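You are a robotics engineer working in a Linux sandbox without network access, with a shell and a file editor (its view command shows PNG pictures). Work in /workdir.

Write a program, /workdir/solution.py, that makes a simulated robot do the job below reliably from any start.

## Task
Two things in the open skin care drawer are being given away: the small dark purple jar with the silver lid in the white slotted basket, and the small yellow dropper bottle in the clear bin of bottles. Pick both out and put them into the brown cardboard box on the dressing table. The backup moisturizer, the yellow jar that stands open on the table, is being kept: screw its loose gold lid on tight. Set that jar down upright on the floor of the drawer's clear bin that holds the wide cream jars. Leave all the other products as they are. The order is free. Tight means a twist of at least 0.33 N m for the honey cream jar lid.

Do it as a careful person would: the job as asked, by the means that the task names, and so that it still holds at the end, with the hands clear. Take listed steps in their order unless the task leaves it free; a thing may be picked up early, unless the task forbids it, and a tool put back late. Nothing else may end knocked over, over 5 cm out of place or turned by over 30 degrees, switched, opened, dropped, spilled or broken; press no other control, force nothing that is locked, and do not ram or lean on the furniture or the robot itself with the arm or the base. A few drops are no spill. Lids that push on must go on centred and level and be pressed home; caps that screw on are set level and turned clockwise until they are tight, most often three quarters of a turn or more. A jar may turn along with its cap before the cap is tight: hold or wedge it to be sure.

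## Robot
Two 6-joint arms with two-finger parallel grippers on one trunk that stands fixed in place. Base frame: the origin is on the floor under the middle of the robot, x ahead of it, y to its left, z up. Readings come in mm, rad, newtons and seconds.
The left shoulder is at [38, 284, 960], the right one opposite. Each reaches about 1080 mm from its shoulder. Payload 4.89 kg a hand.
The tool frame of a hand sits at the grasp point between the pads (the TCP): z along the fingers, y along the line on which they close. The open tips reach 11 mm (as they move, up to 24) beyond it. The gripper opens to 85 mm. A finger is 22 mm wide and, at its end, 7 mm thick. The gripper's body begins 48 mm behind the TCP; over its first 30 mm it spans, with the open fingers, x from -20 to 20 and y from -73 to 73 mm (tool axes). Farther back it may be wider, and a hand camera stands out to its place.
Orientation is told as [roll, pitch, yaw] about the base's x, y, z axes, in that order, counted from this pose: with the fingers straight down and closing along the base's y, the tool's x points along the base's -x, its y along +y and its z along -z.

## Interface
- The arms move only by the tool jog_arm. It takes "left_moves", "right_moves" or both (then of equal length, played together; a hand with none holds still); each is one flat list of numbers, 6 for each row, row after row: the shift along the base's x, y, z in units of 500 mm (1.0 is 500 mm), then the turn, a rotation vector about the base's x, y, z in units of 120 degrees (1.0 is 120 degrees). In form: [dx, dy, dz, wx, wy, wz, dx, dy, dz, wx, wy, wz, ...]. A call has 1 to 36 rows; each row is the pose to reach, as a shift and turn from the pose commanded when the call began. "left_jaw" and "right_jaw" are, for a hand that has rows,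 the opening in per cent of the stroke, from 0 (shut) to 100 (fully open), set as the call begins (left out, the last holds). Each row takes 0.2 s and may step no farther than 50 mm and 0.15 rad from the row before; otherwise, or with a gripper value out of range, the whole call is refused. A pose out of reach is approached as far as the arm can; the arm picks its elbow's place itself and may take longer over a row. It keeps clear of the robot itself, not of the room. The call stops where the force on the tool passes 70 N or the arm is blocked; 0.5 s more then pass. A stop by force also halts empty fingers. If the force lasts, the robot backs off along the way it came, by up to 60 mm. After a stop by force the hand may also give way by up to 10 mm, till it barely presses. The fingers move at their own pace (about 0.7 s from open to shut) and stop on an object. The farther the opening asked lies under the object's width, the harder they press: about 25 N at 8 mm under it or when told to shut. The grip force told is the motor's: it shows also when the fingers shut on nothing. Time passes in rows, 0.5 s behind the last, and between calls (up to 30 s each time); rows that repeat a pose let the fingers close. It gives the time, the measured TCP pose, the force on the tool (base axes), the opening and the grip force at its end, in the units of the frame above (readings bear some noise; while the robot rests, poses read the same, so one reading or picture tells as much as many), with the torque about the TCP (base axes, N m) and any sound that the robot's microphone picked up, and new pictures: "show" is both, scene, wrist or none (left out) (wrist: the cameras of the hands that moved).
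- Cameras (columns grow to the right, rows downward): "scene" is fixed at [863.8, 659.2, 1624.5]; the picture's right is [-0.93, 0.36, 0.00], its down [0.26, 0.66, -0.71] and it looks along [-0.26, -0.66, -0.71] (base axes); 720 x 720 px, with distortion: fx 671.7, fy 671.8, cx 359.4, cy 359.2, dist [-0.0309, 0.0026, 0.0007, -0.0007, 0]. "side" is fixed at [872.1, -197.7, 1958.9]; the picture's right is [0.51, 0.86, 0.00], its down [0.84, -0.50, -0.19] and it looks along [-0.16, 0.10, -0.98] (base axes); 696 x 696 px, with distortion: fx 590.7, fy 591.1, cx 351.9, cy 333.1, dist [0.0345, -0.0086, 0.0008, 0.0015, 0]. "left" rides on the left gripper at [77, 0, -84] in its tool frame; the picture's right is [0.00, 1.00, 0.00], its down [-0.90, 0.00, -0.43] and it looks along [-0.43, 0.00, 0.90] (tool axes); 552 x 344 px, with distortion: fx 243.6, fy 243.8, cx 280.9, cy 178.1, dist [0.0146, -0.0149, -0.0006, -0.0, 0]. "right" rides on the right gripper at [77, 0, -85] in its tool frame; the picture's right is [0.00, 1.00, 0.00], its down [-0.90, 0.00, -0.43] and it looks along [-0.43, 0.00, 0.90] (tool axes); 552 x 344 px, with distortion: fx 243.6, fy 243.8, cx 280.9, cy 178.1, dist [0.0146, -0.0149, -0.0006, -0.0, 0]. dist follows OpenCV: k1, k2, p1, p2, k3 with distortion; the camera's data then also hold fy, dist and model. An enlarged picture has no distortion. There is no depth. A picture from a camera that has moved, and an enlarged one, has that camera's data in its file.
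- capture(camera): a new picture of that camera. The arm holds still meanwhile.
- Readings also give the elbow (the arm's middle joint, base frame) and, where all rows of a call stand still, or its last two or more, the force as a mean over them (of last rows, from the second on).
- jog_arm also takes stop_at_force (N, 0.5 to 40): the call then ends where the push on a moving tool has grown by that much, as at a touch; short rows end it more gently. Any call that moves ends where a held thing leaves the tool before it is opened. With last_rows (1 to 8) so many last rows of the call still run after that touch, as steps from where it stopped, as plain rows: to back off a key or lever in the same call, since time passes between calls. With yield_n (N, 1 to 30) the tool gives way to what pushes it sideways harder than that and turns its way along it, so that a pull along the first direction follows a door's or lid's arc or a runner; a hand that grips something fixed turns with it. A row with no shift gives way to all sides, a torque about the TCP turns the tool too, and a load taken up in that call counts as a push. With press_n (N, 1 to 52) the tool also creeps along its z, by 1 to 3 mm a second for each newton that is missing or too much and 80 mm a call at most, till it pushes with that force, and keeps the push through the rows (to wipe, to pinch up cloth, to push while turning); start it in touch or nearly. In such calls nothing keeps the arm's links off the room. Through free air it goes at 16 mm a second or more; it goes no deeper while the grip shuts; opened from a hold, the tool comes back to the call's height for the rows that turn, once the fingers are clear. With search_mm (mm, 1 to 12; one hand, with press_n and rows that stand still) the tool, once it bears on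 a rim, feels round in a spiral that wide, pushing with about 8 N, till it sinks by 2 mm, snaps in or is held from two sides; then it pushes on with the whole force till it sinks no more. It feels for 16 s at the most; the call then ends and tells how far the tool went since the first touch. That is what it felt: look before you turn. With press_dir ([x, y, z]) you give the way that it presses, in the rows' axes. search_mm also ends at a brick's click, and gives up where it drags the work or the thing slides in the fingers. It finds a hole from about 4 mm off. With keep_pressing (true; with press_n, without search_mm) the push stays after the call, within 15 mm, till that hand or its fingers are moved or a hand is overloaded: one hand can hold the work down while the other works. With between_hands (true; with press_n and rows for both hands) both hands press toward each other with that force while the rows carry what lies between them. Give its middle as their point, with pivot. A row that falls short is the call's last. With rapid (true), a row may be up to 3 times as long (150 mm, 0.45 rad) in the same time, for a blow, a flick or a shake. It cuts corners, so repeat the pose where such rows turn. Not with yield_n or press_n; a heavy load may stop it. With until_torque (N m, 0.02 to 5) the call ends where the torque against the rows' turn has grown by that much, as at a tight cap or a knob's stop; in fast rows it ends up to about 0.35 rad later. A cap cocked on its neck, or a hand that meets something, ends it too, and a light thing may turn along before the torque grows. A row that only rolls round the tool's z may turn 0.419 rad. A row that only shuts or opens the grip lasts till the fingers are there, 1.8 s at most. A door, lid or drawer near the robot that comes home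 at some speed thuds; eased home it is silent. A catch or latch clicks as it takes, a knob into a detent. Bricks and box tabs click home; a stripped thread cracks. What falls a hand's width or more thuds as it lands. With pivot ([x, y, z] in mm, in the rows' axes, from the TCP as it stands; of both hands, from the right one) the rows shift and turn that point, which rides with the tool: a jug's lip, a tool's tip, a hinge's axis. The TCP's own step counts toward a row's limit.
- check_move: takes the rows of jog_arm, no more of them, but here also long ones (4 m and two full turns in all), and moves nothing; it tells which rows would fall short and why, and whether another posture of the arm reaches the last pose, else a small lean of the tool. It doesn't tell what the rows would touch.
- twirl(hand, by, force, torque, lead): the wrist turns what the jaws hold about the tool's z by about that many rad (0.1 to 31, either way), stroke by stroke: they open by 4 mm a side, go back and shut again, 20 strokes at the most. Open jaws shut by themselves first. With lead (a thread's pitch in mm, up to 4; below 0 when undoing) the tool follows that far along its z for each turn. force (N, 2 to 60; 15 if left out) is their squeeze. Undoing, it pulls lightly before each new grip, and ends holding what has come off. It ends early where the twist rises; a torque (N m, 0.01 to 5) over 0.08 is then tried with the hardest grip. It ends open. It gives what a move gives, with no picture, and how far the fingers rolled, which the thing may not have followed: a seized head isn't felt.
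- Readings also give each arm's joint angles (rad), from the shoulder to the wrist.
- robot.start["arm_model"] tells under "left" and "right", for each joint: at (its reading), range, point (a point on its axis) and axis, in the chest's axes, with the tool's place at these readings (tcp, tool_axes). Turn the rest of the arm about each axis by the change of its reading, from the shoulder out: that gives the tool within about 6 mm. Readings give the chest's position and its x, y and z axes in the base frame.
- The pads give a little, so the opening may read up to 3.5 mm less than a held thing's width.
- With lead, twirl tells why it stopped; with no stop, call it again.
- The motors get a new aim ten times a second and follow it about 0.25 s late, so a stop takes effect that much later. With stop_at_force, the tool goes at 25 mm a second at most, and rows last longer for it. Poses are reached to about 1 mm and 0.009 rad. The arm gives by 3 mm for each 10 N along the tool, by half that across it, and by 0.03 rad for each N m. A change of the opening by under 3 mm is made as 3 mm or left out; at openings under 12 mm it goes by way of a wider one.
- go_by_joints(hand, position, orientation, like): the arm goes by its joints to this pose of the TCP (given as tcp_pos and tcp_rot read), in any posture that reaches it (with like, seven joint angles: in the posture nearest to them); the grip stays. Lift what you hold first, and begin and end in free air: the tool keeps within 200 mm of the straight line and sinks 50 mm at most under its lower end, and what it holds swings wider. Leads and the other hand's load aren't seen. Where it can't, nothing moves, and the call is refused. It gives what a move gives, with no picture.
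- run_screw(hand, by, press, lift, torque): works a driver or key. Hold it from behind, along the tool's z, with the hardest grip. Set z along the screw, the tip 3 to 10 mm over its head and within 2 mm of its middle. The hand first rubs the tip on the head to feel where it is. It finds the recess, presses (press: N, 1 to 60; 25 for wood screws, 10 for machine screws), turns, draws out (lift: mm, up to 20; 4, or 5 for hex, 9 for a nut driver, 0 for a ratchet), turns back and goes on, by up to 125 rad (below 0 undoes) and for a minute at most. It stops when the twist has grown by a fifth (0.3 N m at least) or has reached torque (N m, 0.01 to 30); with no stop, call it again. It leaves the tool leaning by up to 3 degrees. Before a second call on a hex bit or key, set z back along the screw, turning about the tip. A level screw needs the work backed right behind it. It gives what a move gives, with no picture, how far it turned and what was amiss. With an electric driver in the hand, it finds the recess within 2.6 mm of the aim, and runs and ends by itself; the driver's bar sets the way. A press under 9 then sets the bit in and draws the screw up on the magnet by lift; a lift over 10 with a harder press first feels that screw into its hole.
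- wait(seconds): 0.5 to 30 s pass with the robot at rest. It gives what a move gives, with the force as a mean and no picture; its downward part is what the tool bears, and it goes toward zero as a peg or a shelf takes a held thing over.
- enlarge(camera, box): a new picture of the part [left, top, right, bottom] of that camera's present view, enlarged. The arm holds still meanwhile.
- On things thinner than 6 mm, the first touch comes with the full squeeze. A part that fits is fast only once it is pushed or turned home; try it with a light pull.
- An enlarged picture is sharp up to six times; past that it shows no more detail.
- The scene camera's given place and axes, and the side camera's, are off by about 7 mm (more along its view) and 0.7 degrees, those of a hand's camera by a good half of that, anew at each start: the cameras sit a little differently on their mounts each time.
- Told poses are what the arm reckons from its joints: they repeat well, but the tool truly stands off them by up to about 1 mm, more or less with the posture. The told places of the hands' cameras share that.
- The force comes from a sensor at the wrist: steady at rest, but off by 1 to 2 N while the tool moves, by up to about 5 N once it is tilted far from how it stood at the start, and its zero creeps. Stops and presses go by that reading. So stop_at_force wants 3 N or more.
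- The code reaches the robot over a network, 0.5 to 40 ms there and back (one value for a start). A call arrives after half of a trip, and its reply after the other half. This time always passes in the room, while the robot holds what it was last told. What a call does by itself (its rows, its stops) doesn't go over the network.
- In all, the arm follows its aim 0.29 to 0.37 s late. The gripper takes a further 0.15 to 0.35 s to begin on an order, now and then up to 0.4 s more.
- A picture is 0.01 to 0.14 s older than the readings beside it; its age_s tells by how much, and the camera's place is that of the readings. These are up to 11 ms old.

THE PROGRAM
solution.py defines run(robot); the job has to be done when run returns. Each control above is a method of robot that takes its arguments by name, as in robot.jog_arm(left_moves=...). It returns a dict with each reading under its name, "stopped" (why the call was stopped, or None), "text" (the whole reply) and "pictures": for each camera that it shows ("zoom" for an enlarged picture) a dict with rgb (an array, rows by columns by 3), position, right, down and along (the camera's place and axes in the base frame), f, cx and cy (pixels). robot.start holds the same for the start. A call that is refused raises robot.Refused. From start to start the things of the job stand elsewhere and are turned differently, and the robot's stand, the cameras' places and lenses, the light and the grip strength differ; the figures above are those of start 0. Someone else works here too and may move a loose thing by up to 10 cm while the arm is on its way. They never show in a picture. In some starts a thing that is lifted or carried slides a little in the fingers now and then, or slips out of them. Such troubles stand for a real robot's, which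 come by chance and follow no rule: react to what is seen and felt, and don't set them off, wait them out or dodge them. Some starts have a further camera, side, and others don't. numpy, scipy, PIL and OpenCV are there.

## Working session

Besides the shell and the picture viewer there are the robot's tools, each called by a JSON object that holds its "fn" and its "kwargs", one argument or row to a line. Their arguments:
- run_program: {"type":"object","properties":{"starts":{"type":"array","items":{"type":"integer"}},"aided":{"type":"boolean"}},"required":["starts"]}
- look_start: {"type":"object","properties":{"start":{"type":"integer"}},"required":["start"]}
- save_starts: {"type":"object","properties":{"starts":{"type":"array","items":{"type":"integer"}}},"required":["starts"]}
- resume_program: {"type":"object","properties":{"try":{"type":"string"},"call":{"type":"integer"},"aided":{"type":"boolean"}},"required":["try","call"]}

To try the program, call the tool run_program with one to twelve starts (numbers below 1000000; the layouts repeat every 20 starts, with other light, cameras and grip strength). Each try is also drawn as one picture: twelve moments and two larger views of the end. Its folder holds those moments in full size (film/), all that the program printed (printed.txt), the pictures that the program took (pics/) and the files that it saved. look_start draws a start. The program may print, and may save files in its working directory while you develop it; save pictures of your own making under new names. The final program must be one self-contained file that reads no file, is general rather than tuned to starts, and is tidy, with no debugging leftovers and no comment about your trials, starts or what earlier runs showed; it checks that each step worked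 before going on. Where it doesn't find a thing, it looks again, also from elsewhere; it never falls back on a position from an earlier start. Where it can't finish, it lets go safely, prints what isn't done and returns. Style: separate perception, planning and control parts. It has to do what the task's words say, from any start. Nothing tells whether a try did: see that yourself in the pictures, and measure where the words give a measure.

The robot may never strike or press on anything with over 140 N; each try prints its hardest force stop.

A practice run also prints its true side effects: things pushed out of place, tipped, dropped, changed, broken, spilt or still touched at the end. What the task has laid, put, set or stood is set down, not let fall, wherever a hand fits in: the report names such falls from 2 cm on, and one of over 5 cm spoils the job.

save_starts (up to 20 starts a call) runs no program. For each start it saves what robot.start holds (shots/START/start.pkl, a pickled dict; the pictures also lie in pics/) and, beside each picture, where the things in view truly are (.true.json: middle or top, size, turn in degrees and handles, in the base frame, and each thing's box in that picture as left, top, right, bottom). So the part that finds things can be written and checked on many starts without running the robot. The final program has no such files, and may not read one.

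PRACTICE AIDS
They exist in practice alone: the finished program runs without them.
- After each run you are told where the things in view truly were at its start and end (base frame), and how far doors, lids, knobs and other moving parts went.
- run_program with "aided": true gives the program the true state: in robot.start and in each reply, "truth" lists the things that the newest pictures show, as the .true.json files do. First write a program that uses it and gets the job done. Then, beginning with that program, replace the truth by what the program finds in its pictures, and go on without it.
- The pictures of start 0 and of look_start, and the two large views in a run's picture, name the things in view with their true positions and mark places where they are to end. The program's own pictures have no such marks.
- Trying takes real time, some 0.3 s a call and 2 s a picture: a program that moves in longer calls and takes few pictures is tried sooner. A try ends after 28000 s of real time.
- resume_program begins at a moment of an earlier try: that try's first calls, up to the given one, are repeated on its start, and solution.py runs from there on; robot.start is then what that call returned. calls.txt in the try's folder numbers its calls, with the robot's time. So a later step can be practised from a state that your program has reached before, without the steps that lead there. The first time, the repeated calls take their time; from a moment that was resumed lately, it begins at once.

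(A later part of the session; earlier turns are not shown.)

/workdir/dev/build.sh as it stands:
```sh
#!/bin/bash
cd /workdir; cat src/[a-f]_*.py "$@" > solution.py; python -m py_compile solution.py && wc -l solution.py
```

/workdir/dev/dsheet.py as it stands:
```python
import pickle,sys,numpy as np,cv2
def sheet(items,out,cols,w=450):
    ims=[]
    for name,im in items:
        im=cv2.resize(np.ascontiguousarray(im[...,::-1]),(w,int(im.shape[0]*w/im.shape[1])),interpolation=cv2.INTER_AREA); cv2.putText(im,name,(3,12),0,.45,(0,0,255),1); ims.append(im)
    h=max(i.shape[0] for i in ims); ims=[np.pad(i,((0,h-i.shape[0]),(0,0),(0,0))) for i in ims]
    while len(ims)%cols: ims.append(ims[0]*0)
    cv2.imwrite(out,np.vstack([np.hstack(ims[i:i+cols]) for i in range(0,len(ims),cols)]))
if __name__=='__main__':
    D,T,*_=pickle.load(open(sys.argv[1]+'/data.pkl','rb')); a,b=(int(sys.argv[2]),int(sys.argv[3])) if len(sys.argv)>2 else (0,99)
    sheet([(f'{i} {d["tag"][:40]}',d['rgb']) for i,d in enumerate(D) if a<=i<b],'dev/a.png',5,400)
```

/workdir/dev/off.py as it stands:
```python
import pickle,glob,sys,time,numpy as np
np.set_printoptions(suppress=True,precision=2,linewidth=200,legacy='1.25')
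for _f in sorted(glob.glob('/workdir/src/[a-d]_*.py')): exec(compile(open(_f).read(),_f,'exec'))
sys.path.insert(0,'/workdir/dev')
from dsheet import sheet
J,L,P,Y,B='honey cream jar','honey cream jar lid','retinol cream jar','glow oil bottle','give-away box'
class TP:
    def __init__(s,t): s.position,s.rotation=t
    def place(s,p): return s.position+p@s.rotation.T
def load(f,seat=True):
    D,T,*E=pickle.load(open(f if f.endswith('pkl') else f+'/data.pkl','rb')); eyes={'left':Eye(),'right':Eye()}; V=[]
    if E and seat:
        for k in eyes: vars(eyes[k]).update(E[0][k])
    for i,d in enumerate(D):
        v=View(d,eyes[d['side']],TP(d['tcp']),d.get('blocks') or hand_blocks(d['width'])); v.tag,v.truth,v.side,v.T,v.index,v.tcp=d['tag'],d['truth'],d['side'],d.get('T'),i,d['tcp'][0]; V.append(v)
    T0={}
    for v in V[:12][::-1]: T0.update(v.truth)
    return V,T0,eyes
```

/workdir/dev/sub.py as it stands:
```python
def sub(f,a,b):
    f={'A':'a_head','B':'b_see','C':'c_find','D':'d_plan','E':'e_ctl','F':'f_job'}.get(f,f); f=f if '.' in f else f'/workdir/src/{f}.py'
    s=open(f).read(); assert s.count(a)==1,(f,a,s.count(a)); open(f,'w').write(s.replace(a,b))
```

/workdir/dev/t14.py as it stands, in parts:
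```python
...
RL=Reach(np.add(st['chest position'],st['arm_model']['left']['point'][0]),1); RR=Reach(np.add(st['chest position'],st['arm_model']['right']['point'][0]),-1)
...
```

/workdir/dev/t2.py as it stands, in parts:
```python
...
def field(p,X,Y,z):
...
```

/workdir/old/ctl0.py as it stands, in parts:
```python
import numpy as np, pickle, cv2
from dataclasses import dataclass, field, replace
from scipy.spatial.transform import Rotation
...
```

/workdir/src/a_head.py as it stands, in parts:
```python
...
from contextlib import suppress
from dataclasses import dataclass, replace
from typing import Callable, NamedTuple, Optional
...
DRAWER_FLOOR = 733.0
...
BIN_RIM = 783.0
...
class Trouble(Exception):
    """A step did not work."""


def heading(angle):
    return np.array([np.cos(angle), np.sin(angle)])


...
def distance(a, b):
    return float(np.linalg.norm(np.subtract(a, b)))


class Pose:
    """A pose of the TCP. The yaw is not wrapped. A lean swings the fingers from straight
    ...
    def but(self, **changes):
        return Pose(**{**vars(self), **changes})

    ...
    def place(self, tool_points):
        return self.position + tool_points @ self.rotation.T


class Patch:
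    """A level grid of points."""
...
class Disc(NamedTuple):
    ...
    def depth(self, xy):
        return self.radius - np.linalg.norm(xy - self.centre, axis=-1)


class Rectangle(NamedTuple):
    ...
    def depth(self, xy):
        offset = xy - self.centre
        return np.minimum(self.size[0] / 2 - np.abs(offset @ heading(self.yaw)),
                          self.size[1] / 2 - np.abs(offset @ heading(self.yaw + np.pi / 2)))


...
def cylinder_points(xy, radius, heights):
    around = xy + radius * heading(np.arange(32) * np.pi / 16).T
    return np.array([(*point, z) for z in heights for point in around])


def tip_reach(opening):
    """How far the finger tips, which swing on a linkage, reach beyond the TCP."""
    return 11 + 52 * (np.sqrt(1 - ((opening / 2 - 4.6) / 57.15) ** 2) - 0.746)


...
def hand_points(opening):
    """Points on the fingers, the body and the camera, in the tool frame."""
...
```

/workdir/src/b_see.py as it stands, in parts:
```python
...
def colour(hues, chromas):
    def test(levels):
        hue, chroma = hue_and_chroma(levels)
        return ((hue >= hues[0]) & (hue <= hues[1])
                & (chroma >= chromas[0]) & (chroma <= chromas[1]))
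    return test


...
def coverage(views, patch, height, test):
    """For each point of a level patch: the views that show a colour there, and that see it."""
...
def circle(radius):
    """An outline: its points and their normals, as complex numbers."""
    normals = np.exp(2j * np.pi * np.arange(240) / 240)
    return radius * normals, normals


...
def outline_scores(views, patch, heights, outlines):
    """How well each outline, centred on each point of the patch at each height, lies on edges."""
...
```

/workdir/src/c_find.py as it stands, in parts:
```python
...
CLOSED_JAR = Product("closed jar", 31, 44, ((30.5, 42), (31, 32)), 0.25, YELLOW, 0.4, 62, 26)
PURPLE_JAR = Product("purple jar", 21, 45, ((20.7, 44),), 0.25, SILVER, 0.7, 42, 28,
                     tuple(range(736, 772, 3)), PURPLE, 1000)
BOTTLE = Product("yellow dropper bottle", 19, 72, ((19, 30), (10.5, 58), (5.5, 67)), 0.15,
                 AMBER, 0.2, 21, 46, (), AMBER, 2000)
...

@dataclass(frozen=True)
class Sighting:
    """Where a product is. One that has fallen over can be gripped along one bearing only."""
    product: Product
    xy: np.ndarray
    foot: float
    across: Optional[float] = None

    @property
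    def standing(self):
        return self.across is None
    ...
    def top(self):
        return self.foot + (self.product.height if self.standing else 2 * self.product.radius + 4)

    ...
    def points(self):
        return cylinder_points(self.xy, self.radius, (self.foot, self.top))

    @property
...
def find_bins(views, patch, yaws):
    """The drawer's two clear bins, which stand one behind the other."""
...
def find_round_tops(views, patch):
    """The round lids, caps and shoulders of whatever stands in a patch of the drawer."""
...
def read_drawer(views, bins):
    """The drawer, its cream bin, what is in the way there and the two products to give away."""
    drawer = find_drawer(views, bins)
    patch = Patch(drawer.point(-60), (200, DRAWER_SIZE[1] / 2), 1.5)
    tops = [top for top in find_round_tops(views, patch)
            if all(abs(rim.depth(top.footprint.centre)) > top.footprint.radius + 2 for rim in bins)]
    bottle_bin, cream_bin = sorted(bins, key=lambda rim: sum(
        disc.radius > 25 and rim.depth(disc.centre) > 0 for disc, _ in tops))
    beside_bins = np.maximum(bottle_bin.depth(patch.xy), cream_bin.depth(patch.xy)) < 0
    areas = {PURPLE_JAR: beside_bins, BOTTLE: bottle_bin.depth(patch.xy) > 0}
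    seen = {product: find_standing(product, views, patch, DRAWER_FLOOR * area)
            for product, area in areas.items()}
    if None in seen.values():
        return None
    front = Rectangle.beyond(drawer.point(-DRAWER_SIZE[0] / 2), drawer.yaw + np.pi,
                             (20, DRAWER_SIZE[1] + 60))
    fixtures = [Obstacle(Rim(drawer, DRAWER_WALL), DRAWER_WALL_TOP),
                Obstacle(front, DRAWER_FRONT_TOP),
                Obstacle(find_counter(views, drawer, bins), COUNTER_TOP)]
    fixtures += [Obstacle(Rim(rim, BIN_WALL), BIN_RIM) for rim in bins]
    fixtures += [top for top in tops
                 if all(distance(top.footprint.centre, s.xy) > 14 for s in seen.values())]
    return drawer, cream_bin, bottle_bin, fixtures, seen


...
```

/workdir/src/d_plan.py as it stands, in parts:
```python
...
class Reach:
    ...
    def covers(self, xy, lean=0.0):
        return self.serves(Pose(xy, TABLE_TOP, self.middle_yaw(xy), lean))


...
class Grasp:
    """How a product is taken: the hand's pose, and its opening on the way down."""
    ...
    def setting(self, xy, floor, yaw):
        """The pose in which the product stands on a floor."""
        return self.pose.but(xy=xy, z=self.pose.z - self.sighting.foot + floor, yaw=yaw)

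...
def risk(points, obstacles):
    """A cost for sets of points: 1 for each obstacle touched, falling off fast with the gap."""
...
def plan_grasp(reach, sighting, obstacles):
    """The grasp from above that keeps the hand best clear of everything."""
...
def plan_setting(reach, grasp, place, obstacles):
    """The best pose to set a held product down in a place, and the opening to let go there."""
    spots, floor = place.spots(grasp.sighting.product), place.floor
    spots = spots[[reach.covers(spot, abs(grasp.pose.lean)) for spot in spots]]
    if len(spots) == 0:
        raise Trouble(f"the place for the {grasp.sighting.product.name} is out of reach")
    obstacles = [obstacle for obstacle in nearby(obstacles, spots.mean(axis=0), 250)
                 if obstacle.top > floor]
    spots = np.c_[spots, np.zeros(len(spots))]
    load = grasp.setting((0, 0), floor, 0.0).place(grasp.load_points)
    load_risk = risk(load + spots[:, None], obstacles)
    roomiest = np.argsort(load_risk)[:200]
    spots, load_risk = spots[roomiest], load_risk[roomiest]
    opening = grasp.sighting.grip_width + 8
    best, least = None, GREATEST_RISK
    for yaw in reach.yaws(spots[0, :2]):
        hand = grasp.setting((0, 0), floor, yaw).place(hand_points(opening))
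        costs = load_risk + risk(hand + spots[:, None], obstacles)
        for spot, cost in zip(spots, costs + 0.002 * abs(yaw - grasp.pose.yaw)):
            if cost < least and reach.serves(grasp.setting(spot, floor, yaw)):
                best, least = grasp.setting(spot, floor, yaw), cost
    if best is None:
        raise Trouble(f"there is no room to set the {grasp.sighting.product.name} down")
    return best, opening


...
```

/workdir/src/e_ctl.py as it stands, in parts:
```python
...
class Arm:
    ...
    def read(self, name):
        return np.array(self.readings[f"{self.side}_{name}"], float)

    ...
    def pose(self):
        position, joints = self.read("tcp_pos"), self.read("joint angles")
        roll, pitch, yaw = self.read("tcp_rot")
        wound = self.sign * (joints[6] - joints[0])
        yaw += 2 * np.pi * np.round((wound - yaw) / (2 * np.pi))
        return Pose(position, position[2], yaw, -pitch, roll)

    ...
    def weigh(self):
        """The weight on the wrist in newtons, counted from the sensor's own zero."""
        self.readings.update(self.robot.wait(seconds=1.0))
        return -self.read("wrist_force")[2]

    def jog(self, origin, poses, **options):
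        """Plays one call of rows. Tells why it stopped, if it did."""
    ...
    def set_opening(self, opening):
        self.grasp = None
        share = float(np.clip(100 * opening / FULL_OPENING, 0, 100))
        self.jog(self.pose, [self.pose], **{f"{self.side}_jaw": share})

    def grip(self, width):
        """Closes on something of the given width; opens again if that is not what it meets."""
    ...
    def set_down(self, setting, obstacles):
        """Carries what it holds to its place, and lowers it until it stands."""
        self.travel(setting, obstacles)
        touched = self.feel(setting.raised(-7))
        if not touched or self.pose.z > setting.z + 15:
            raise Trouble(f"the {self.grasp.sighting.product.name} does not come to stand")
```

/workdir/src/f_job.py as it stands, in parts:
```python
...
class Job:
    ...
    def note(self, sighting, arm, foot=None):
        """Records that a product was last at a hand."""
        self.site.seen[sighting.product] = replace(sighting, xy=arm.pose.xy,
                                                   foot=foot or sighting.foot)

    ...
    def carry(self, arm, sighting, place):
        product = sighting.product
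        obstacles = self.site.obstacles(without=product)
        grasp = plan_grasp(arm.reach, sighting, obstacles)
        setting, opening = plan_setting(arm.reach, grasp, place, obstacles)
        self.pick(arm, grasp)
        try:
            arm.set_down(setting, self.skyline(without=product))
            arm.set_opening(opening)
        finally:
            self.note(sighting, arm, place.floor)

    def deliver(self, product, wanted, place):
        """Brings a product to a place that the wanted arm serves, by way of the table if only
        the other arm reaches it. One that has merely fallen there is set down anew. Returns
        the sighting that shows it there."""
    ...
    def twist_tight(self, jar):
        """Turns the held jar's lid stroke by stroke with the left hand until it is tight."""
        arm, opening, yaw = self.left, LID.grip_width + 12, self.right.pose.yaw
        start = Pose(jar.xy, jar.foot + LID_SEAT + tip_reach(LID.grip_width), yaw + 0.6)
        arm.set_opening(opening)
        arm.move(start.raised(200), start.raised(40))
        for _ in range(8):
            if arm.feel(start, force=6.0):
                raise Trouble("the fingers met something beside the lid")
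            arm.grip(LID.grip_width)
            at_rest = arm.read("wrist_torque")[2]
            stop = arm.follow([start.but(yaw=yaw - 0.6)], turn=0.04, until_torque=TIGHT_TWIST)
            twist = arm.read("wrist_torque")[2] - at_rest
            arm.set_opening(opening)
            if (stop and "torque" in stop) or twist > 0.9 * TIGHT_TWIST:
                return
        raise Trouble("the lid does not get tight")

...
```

```bash
cd /workdir && for f in runs/027*; do echo $f; grep -E "WEIGH|press_n|until_torque" $f/log.txt | sed -E 's/\{[^}]*\}//; s/the right tool went since the first touch://; s/miss [0-9.]+ w [0-9.]+//; s/\(.* hand\)//' | cut -c1-170; done | head -60
```

```text
runs/027_start101
47   WEIGH -0.1
55 143.9 right 3  [718.4  41.  813. ] [ 2.73 -0.01  0.01]  g 24.3 F [ 1.  -4.1  7.9] T [-0.07 -0.02  0.01]  [-9.0, -1.3, -4.1]
56 145.7 right 6  [717.5  42.4 812.5] [ 1.95 -0.01  0.01]  g 24.1 F [ 2.4 -1.4  5.7] T [-0.02  0.16  0.08]
59   WEIGH 2.1
61 158.1 right 31  [717.8  42.3 810.8] [-2.26 -0.    0.01]  g 24.2 F [-0.8  0.1  3.9] T [-0.12  0.06  0.06]
76 202.8 left 31  [719.8  41.4 812. ] [-0.35 -0.    0.  ]  g 24.5 F [ 1.2 -0.6 -1.5] T [0.11 0.1  0.1 ]
80 212.4 left 31  [719.6  41.3 811.2] [ 0.56 -0.    0.  ]  g 24.5 F [ 0.2  0.4 -0.1] T [-0.05  0.03 -0.21] stopped in row 9 : the torque grew by the amount asked; the com
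runs/027_start102
47   WEIGH -0.2
55 135.1 right 6  [676.4 -44.9 814.2] [ 1.86 -0.   -0.  ]  g 22.0 F [-2.3 -0.9  6.6] T [ 0.02 -0.04  0.04]
58   WEIGH 2.5
60 147.8 right 31  [676.5 -44.8 812.3] [-2.34 -0.    0.  ]  g 22.3 F [ 0.5 -0.5  3.7] T [ 0.13 -0.02  0.06]
75 193.0 left 31  [676.1 -46.4 812.4] [-0.33  0.    0.  ]  g 22.2 F [-0.5  0.4  0.1] T [ 0.   -0.08  0.07]
79 203.3 left 31  [675.9 -46.3 811.5] [0.47 0.   0.01]  g 22.3 F [-0.9  1.1  0.9] T [ 0.04 -0.09 -0.1 ] stopped in row 12 : the torque grew by the amount asked; the comma
runs/027_start106
47   WEIGH 0.4
55 145.8 right 3  [729.6 -42.  811.6] [ 2.63  0.01 -0.  ]  g 19.3 F [-2.1  3.6  8.4] T [ 0.02 -0.07 -0.04]  [4.5, 0.1, -5.7]
56 147.6 right 6  [729.8 -43.7 810.9] [ 1.85  0.01 -0.  ]  g 19.6 F [-1.8 -0.1  6.3] T [-0.1   0.06  0.05]
59   WEIGH 2.3
61 159.8 right 31  [730.4 -43.6 809.3] [-2.36  0.01  0.  ]  g 19.2 F [-1.7  0.2  5.1] T [-0.07 -0.08  0.04]
76 205.1 left 31  [729.8 -43.7 811.9] [-0.34 -0.    0.  ]  g 19.6 F [-0.9  0.  -1.5] T [ 0.   -0.08  0.07]
80 216.7 left 31  [729.5 -43.8 811.4] [ 0.42 -0.    0.  ]  g 19.6 F [-1.   0.9  0.5] T [-0.04 -0.07 -0.04] stopped in row 13 : the torque grew by the amount asked; the co
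runs/027_start107
47   WEIGH -0.1
55 140.2 right 3  [678.6  -2.1 813.9] [ 2.7  -0.    0.01]  g 31.4 F [-0.1 -0.1  2. ] T [0.05 0.01 0.02]  [4.0, -2.2, -5.5] stopped in row 3 : it sank and bears again, or 
56 142.1 right 6  [678.8  -1.7 813.6] [1.92 0.   0.  ]  g 31.2 F [-0.2 -0.3  5. ] T [-0.04  0.04  0.07]
59   WEIGH 2.1
61 154.6 right 31  [679.4  -1.7 811.9] [-2.28  0.    0.01]  g 30.5 F [-0.4 -1.7  3.9] T [0.05 0.05 0.08]
76 198.9 left 31  [677.9  -3.1 812.1] [-0.34 -0.   -0.  ]  g 30.7 F [0.8 0.9 0.1] T [ 0.04 -0.01  0.05]
80 210.0 left 31  [678.1  -3.2 811.9] [ 0.22  0.   -0.  ]  g 30.6 F [ 0.5 -0.3  0.2] T [ 0.1   0.09 -0.05] stopped in row 18 : the torque grew by the amount asked; the co
runs/027_start108
47   WEIGH 0.3
55 134.3 right 3  [726.1  47.  814.2] [ 2.75 -0.01  0.01]  g 22.9 F [-0.9 -0.5  1.2] T [ 0.01 -0.13  0.01]  [0.6, 0.0, -5.9] stopped in row 3 : it sank and bears again, o
56 136.2 right 6  [725.7  46.9 813.7] [ 1.95 -0.01  0.  ]  g 23.2 F [-1.9 -0.9  5.6] T [-0.05  0.01  0.08]
59   WEIGH 3.1
61 148.4 right 31  [726.   46.7 811.9] [-2.25 -0.01  0.  ]  g 22.9 F [-2.3 -1.3  6. ] T [-0.04 -0.06  0.08]
77 193.4 left 31  [724.8  47.2 812. ] [-0.33 -0.   -0.  ]  g 25.5 F [-0.1 -0.6 -1.5] T [ 0.07 -0.03  0.08]
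81 203.7 left 31  [725.1  47.3 812.4] [ 0.55 -0.    0.  ]  g 23.8 F [-0.4 -0.1  0. ] T [ 0.02 -0.02 -0.19] stopped in row 10 : the torque grew by the amount asked; the co
runs/027_start110
57   WEIGH -0.5
66 164.0 right 3  [723.5  -2.4 808.7] [ 2.69 -0.    0.  ]  g 21.9 F [-0.2 -0.5  1.2] T [-0.04  0.01  0.01]  [-4.6, -5.4, -6.8] stopped in row 3 : it sank and bears again,
67 165.9 right 6  [724.3  -2.4 808.4] [ 1.89 -0.    0.  ]  g 22.2 F [-0.4 -1.4  7.9] T [0.07 0.06 0.1 ]
71   WEIGH 1.8
73 179.4 right 31  [724.8  -2.3 808. ] [-2.31 -0.    0.  ]  g 21.4 F [1.  0.4 5. ] T [-0.06  0.1   0.07]
88 224.7 left 30  [725.2  -4.1 811.8] [-0.34  0.    0.  ]  g 22.9 F [-1.7  0.4 -1.8] T [-0.04 -0.21  0.06]
92 239.1 left 31  [725.1  -3.9 812.1] [-0.34 -0.    0.  ]  g 22.6 F [-0.7 -0.4 -1.4] T [ 0.01 -0.14  0.05]
96 252.7 left 31  [725.1  -4.1 811.7] [-0.34 -0.    0.  ]  g 23.0 F [-1.  -0.6  1. ] T [ 0.1  -0.14  0.06]
100 265.4 left 31  [725.1  -4.  812. ] [-0.34 -0.    0.  ]  g 18.3 F [-0.7  0.1 -1.8] T [-0.05 -0.14  0.05]
104 279.5 left 31  [725.1  -4.1 812.1] [-0.34 -0.   -0.  ]  g 22.0 F [-0.2 -0.1  0.6] T [ 0.01 -0.07  0.12]
108 288.1 left 31  [724.8  -3.6 812.7] [0.69 0.   0.  ]  g 22.3 F [-2.3  1.3  1.6] T [-0.08 -0.18 -0.14] stopped in row 6 : the torque grew by the amount asked; the comma
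runs/027_start111
57   WEIGH 0.3
65 155.0 right 3  [724.5   1.  814.1] [ 2.7   0.01 -0.  ]  g 44.2 F [ 0.4 -0.4  1.2] T [ 0.02 -0.01  0.02]  [2.7, -1.4, -5.7] stopped in row 3 : it sank and bears again, 
66 156.8 right 6  [724.6   1.2 813.8] [ 1.9   0.01 -0.  ]  g 43.6 F [-1.4 -0.5  6.1] T [-0.07  0.01  0.07]
69   WEIGH 2.8
71 169.0 right 31  [725.3   0.4 811.8] [-2.3   0.01 -0.  ]  g 43.9 F [ 0.3 -2.5  5.5] T [0.04 0.12 0.07]
86 212.4 left 31  [724.2   0.5 812. ] [-0.32  0.   -0.  ]  g 44.5 F [-0.2 -0.2  0.5] T [ 0.05 -0.05  0.06]
90 222.2 left 31  [723.3   0.  812.6] [0.51 0.   0.  ]  g 43.4 F [ 0.3 -1.   0. ] T [ 0.1  -0.07 -0.09] stopped in row 11 : the torque grew by the amount asked; the comma
runs/027_start113
```

```bash
cd /workdir && cat > dev/t22.py <<'EOF'
exec(open('/workdir/dev/off.py').read())
it=[]
for f in sorted(glob.glob(sys.argv[1])):
    V,T,e=load(f); o=np.array(T['cream bin'].get('top',T['cream bin'].get('centre'))[:2]); vs=V[5:12]
    bins=find_bins(vs,Patch(o+[77,0],20,1.0),np.linspace(-.05,.05,21)); cb=bins[0]
    tops=find_round_tops(vs,Patch(o,(90,125),1.5))
    def sc(d,t): return outline_scores(vs,Patch(d.centre,1,1.5),[t-2],[circle(d.radius-1)]).max()
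    print(f[-3:],cb.centre-o,[(*np.round(d.centre-o).astype(int),d.radius,int(t),'d%.0f'%cb.depth(d.centre),'%.2f'%sc(d,t)) for d,t in tops if cb.depth(d.centre)>0])
    p=Patch(o,(90,125),1.0); h,c=coverage(vs,p,DRAWER_FLOOR,colour((30,56),(0.22,0.9)))
    it.append((f[-4:],np.dstack([np.clip(h*60,0,255)]*3).astype(np.uint8)))
sheet(it,'dev/a.png',5,360)
EOF
python dev/t22.py 'runs/027*' | tr -d "'"
```

```text
101 [0. 0.] [(-40, -75, 31.0, 800, d36, 0.85), (27, 78, 26.5, 782, d36, 0.74), (51, -90, 11.5, 820, d24, 0.67), (33, 20, 31.0, 780, d44, 0.64), (51, -88, 19.0, 794, d26, 0.54), (63, 102, 13.0, 786, d12, 0.39), (-64, 100, 14.5, 786, d12, 0.33)]
102 [-1.    0.38] [(-40, -75, 31.0, 800, d38, 0.84), (27, 76, 26.5, 782, d38, 0.73), (32, 20, 29.5, 780, d45, 0.70), (51, -88, 11.5, 820, d25, 0.67), (50, -90, 17.5, 794, d24, 0.51), (62, 100, 14.5, 786, d14, 0.35), (-40, -74, 31.0, 750, d38, 0.33)]
106 [3. 0.] [(-39, -74, 31.0, 800, d35, 0.83), (28, 76, 26.5, 782, d38, 0.73), (33, 20, 29.5, 780, d47, 0.69), (51, -88, 11.5, 818, d26, 0.62), (51, -88, 17.5, 794, d26, 0.52), (62, 100, 14.5, 784, d14, 0.36)]
107 [-1.  0.] [(-42, -75, 31.0, 798, d36, 0.84), (27, 78, 26.5, 784, d36, 0.77), (51, -88, 11.5, 820, d25, 0.68), (32, 20, 29.5, 782, d44, 0.66), (50, -90, 17.5, 792, d24, 0.55), (64, 104, 11.5, 786, d10, 0.35), (-63, 99, 16.0, 786, d15, 0.32)]
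108 [0. 0.] [(-40, -75, 31.0, 800, d36, 0.87), (28, 78, 26.5, 780, d36, 0.71), (51, -88, 11.5, 820, d26, 0.65), (33, 20, 31.0, 778, d44, 0.66), (50, -90, 17.5, 792, d24, 0.53), (62, 104, 14.5, 782, d10, 0.39), (-63, 100, 14.5, 786, d14, 0.32)]
110 [-1.    1.62] [(-42, -76, 31.0, 800, d36, 0.84), (27, 76, 26.5, 782, d39, 0.72), (32, 20, 31.0, 778, d44, 0.69), (51, -90, 11.5, 820, d22, 0.62), (50, -92, 17.5, 792, d21, 0.53), (63, 105, 10.0, 784, d11, 0.35), (-64, 99, 14.5, 786, d14, 0.33)]
111 [3.   1.62] [(-42, -75, 31.0, 800, d32, 0.82), (27, 76, 26.5, 782, d39, 0.70), (32, 20, 31.0, 778, d48, 0.68), (51, -90, 11.5, 820, d22, 0.61), (51, -88, 20.5, 786, d24, 0.54), (63, 105, 10.0, 786, d11, 0.36), (-64, 100, 14.5, 786, d10, 0.32)]
113 [-1.  0.] [(-42, -75, 31.0, 798, d36, 0.85), (27, 78, 26.5, 784, d36, 0.81), (51, -88, 11.5, 820, d25, 0.70), (32, 21, 29.5, 780, d44, 0.69), (50, -88, 17.5, 794, d26, 0.53), (64, 105, 10.0, 786, d9, 0.35), (-64, 102, 13.0, 786, d12, 0.32)]
115 [0. 0.] [(-40, -75, 31.0, 798, d36, 0.81), (28, 80, 28.0, 780, d34, 0.75), (33, 20, 29.5, 780, d44, 0.71), (51, -88, 11.5, 820, d26, 0.56), (51, -88, 17.5, 796, d26, 0.54), (62, 100, 14.5, 784, d14, 0.37), (27, -26, 17.5, 752, d50, 0.33), (-63, 100, 13.0, 786, d14, 0.31)]
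t32 [ 0. -1.] [(-40, -76, 31.0, 800, d36, 0.82), (28, 78, 28.0, 784, d35, 0.75), (32, 18, 29.5, 782, d46, 0.68), (51, -90, 11.5, 822, d25, 0.63), (50, -92, 17.5, 792, d24, 0.56), (62, 100, 14.5, 786, d12, 0.45), (-62, 98, 14.5, 790, d16, 0.30), (-4, 100, 14.5, 786, d12, 0.31)]
```

```bash
cd /workdir && cat > /tmp/e.py <<'EOF'
exec(open('dev/sub.py').read())
sub('C','''    tops = [top for top in find_round_tops(views, patch)
            if all(abs(rim.depth(top.footprint.centre)) > top.footprint.radius + 2 for rim in bins)]
''','''    tops = [top for top in find_round_tops(views, patch) if not is_bin_corner(top, bins)]
''')
sub('C','''@dataclass
class Place:
    """Somewhere to set things down."""
    footprint: object
    floor: float

    def spots(self, product):
        grid = Patch(self.footprint.centre, 120, 2.0).xy
        return grid[self.footprint.depth(grid) >= product.radius]
''','''def is_bin_corner(top, bins):
    """Whether a round top is merely the rounded corner of a bin's rim."""
    disc, height = top
    return (disc.radius < 17 and abs(height - BIN_RIM) < 9
            and any(abs(rim.depth(disc.centre)) < disc.radius + 3 for rim in bins))


@dataclass
class Place:
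    """Somewhere to set things down, and the spots there at which that has failed."""
    footprint: object
    floor: float
    failures: list = field(default_factory=list)

    def spots(self, product):
        grid = Patch(self.footprint.centre, 120, 2.0).xy
        failed = sum(Disc(spot, 20).depth(grid) > 0 for spot in self.failures)
        return grid[(self.footprint.depth(grid) >= product.radius) & (failed < 2)]
''')
sub('A','from dataclasses import dataclass, replace','from dataclasses import dataclass, field, replace')
sub('A','''    """A step did not work."""
''','''    """A step did not work."""


class Blocked(Trouble):
    """Something was in the way of a thing that was being set down."""
''')
sub('E','''raise Trouble(f"the {self.grasp.sighting.product.name} does not come to stand")''','''raise Blocked(f"the {self.grasp.sighting.product.name} does not come to stand")''')
sub('F','''            arm.set_opening(opening)
        finally:
            self.note(sighting, arm, place.floor)
''','''            arm.set_opening(opening)
        except Blocked:
            place.failures.append(setting.xy)
            raise
        finally:
            self.note(sighting, arm, place.floor)
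''')
sub('F','for _ in range(8):','for _ in range(12):')
sub('C','''        return cylinder_points(self.xy, self.radius, (self.foot, self.top))
''','''        return np.vstack([cylinder_points(self.xy, self.radius, (self.foot, self.top)),
                          np.append(self.xy, self.foot)])
''')
sub('D','''    if len(spots) == 0:
        raise Trouble(f"the place for the {grasp.sighting.product.name} is out of reach")''','''    if len(spots) == 0:
        raise Trouble(f"no spot for the {grasp.sighting.product.name} is within reach")''')
sub('D','''    spots = spots[[reach.covers(spot, abs(grasp.pose.lean)) for spot in spots]]
''','''    spots = np.array([spot for spot in spots if reach.covers(spot, abs(grasp.pose.lean))])
''')
EOF
python /tmp/e.py && cat > dev/t23.py <<'EOF'
exec(open('/workdir/dev/t14.py').read().split("for f in")[0])
for f in sorted(glob.glob(sys.argv[1])):
    V,T,e=load(f); o=np.array(T['cream bin'].get('top',T['cream bin'].get('centre'))[:2])
    bins=find_bins(V[5:12],Patch(o+[77,0],20,1.0),np.linspace(-.05,.05,21)); dr,cb,bb,fx,seen=read_drawer(V[5:12],bins)
    s=Sighting(CLOSED_JAR,o+[157,-330],760.); print(f[-3:],len(fx),end=' ')
    g=Grasp(s,Pose(s.xy,s.tip_height+tip_reach(62),-.4),85); pl=Place(cb,733.)
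    q,op=plan_setting(RL,g,pl,fx); r=q.xy-o
    print('->',r,'%.2f'%q.yaw,'gaps %.1f %.1f'%(distance(r,(32,21.5))-61,71.5+r[0]-31),end=' ')
    pl.failures+=[q.xy]*2; q,op=plan_setting(RL,g,pl,fx); print('alt',q.xy-o,'%.2f'%q.yaw,end=' ')
    for p in (PURPLE_JAR,BOTTLE):
        g=plan_grasp(RL,seen[p],fx); print('| yaw %.2f lean %.2f op %d risk %.2f'%(g.pose.yaw,g.pose.lean,g.opening,risk(g.pose.place(hand_points(g.opening)),fx)),end=' ')
    print()
EOF
python dev/t23.py 'runs/027*'
```

```text
101 44 -> [-32.  38.] 3.16 gaps 5.1 8.5 alt [-34.  18.] 3.05 | yaw 1.56 lean 0.00 op 70 risk 0.06 | yaw 3.00 lean 0.00 op 31 risk 1.67 
102 44 -> [-33.    36.38] 2.96 gaps 5.7 7.5 alt [-35.    16.38] 2.98 | yaw 1.55 lean 0.00 op 70 risk 0.08 | yaw -0.15 lean 0.00 op 31 risk 1.57 
106 44 -> [-31.  38.] 2.95 gaps 4.1 9.5 alt [-31.  14.] -2.85 | yaw 1.57 lean 0.00 op 70 risk 0.09 | yaw -0.15 lean 0.00 op 31 risk 1.76 
107 41 -> [-33.  36.] 3.08 gaps 5.6 7.5 alt [-33.  16.] 2.96 | yaw 1.63 lean 0.00 op 70 risk 0.07 | yaw -0.07 lean 0.00 op 31 risk 1.56 
108 41 -> [-34.  38.] 3.17 gaps 7.0 6.5 alt [-34.  18.] 3.19 | yaw 1.56 lean 0.00 op 70 risk 0.06 | yaw 3.00 lean 0.00 op 31 risk 1.66 
110 46 -> [-35.    35.62] 3.06 gaps 7.5 5.5 alt [-35.    15.62] 3.08 | yaw 1.64 lean 0.00 op 70 risk 0.08 | yaw -0.08 lean 0.00 op 31 risk 2.07 
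111 46 -> [-33.    37.62] 3.06 gaps 6.0 7.5 alt [-33.    15.62] 2.94 | yaw 1.64 lean 0.00 op 70 risk 0.09 | yaw -0.23 lean 0.00 op 31 risk 1.74 
113 45 -> [-33.  38.] 3.04 gaps 6.1 7.5 alt [-35.  18.] 3.06 | yaw 1.65 lean 0.00 op 70 risk 0.07 | yaw -0.08 lean 0.00 op 31 risk 1.72 
115 45 -> [-32.  36.] 3.05 gaps 4.6 8.5 alt [-34.  16.] 2.95 | yaw 1.79 lean 0.00 op 70 risk 0.15 | yaw -0.08 lean 0.00 op 31 risk 1.38 
t32 45 -> [-32.  37.] 3.20 gaps 4.9 8.5 alt [-34.  17.] 3.08 | yaw 1.56 lean 0.00 op 70 risk 0.06 | yaw -0.15 lean 0.00 op 31 risk 1.55 
```

```bash
cd /workdir && cat > dev/exp.py <<'EOF'

def dev_run(robot):
    job = Job(robot); arm = job.left
    def truth():
        t = {x['name']: x for x in robot.capture(camera='left').get('truth', [])}
        return [t.get(n, {}).get('yaw') for n in ('honey cream jar', 'honey cream jar lid')]
    arm.set_opening(74); arm.weigh(); print('zero', arm.read('wrist_torque')[2], truth())
    arm.grip(62); p = arm.pose; arm.weigh(); z = arm.read('wrist_torque')[2]; print('gripped', z)
    for a in np.arange(0.015, 0.2, 0.015):
        arm.jog(p, [p.but(yaw=p.yaw - 0.015)] * 4); p = p.but(yaw=p.yaw - 0.015)
        print('%.3f %.3f T %.2f R %.2f' % (a, arm.pose.yaw, arm.read('wrist_torque')[2] - z, arm.readings['right_wrist_torque'][2]), truth())
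EOF
dev/build.sh dev/tail.py dev/exp.py
```

```text
1520 solution.py
```

{"fn": "resume_program", "kwargs": {
  "try": "027_start106",
  "call": 80,
  "aided": true
}}

```text
start 106: the program ran to its end; ended at 242 s after 31 calls; force stops 0; side effects: spare is still touched; spare/cap is still touched; picture: runs/028_start106/film.png
truly, at the start (base frame, mm): retinol cream jar middle [707.0, 129.0, 779.0], turned 0.0 degrees; give-away box middle [793.0, -500.0, 805.0], turned 52.0 degrees; glow oil bottle middle [767.0, 288.0, 757.0], turned -90.0 degrees; honey cream jar middle [750.0, -104.0, 780.0], turned -10.0 degrees; cream bin top [568.0, 285.0, 734.0], turned -90.0 degrees; rose lotion bottle cap middle [619.0, 196.0, 807.0], turned -90.0 degrees; neck cream jar lid middle [527.0, 210.0, 790.0], turned -90.0 degrees; vitamin serum bottle cap middle [671.0, 233.0, 802.0], turned -90.0 degrees; cream spatula middle [600.0, 306.0, 780.0], turned -62.0 degrees; renewing serum bottle dropper middle [672.0, 197.0, 786.0], turned -90.0 degrees; plumping cream jar lid middle [600.0, 306.0, 771.0], turned -90.0 degrees; day lotion bottle cap middle [731.0, 292.0, 813.0], turned -90.0 degrees; barrier cream jar lid middle [596.0, 365.0, 776.0], turned -90.0 degrees; essence bottle cap middle [715.0, 201.0, 809.0], turned -90.0 degrees; neck cream jar middle [527.0, 210.0, 764.0], turned -90.0 degrees; peptide serum bottle dropper middle [718.0, 245.0, 783.0], turned -90.0 degrees
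truly, at the end (base frame, mm): retinol cream jar middle [707.0, 129.0, 779.0], turned 0.0 degrees; give-away box middle [793.0, -500.0, 805.0], turned 52.0 degrees; glow oil bottle middle [767.0, 288.0, 757.0], turned -90.0 degrees; honey cream jar middle [729.0, -44.0, 780.0], turned -46.0 degrees; cream bin top [568.0, 285.0, 734.0], turned -90.0 degrees; honey cream jar lid middle [729.0, -44.0, 797.0], turned 23.0 degrees; retinol cream jar lid middle [707.0, 129.0, 794.0], turned 0.0 degrees; eye cream jar lid middle [799.0, 121.0, 756.0], turned -90.0 degrees; lip balm tin lid middle [664.0, 131.0, 746.0], turned -90.0 degrees; eye balm jar lid middle [708.0, 141.0, 753.0], turned -90.0 degrees; lip mask jar lid middle [762.0, 139.0, 764.0], turned -90.0 degrees; lip balm tin middle [664.0, 131.0, 740.0], turned -90.0 degrees; lip mask jar middle [762.0, 139.0, 747.0], turned -90.0 degrees; long lip serum pen cap middle [605.0, 114.0, 753.0], turned -93.0 degrees; lip scrub jar middle [646.0, 145.0, 763.0], turned 111.0 degrees; lip scrub jar lid middle [642.0, 147.0, 775.0], turned 111.0 degrees
zero 0.01 [-43.0, 32.0]
gripped 0.0
0.015 0.415 T 0.14 R -0.45 [-43.0, 32.0]
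0.030 0.407 T 0.43 R -0.75 [-43.0, 31.0]
0.045 0.394 T 0.47 R -0.75 [-44.0, 30.0]
0.060 0.380 T 0.54 R -0.83 [-44.0, 30.0]
0.075 0.367 T 0.55 R -0.88 [-45.0, 29.0]
0.090 0.354 T 0.55 R -0.87 [-45.0, 29.0]
0.105 0.332 T 0.55 R -0.91 [-45.0, 28.0]
0.120 0.323 T 0.57 R -0.88 [-45.0, 27.0]
0.135 0.305 T 0.54 R -0.93 [-45.0, 26.0]
0.150 0.290 T 0.60 R -0.91 [-45.0, 26.0]
0.165 0.274 T 0.58 R -0.92 [-46.0, 25.0]
0.180 0.260 T 0.62 R -0.96 [-46.0, 24.0]
0.195 0.244 T 0.64 R -0.99 [-46.0, 23.0]
```

```bash
cd /workdir && dev/build.sh dev/tail.py && python -c "import ast;ast.parse(open('solution.py').read())"; rm -rf runs/00* runs/01* ; df -h . | tail -1
```

```text
1509 solution.py
/dev/vda        252G  2.7G   79G   4% /
```

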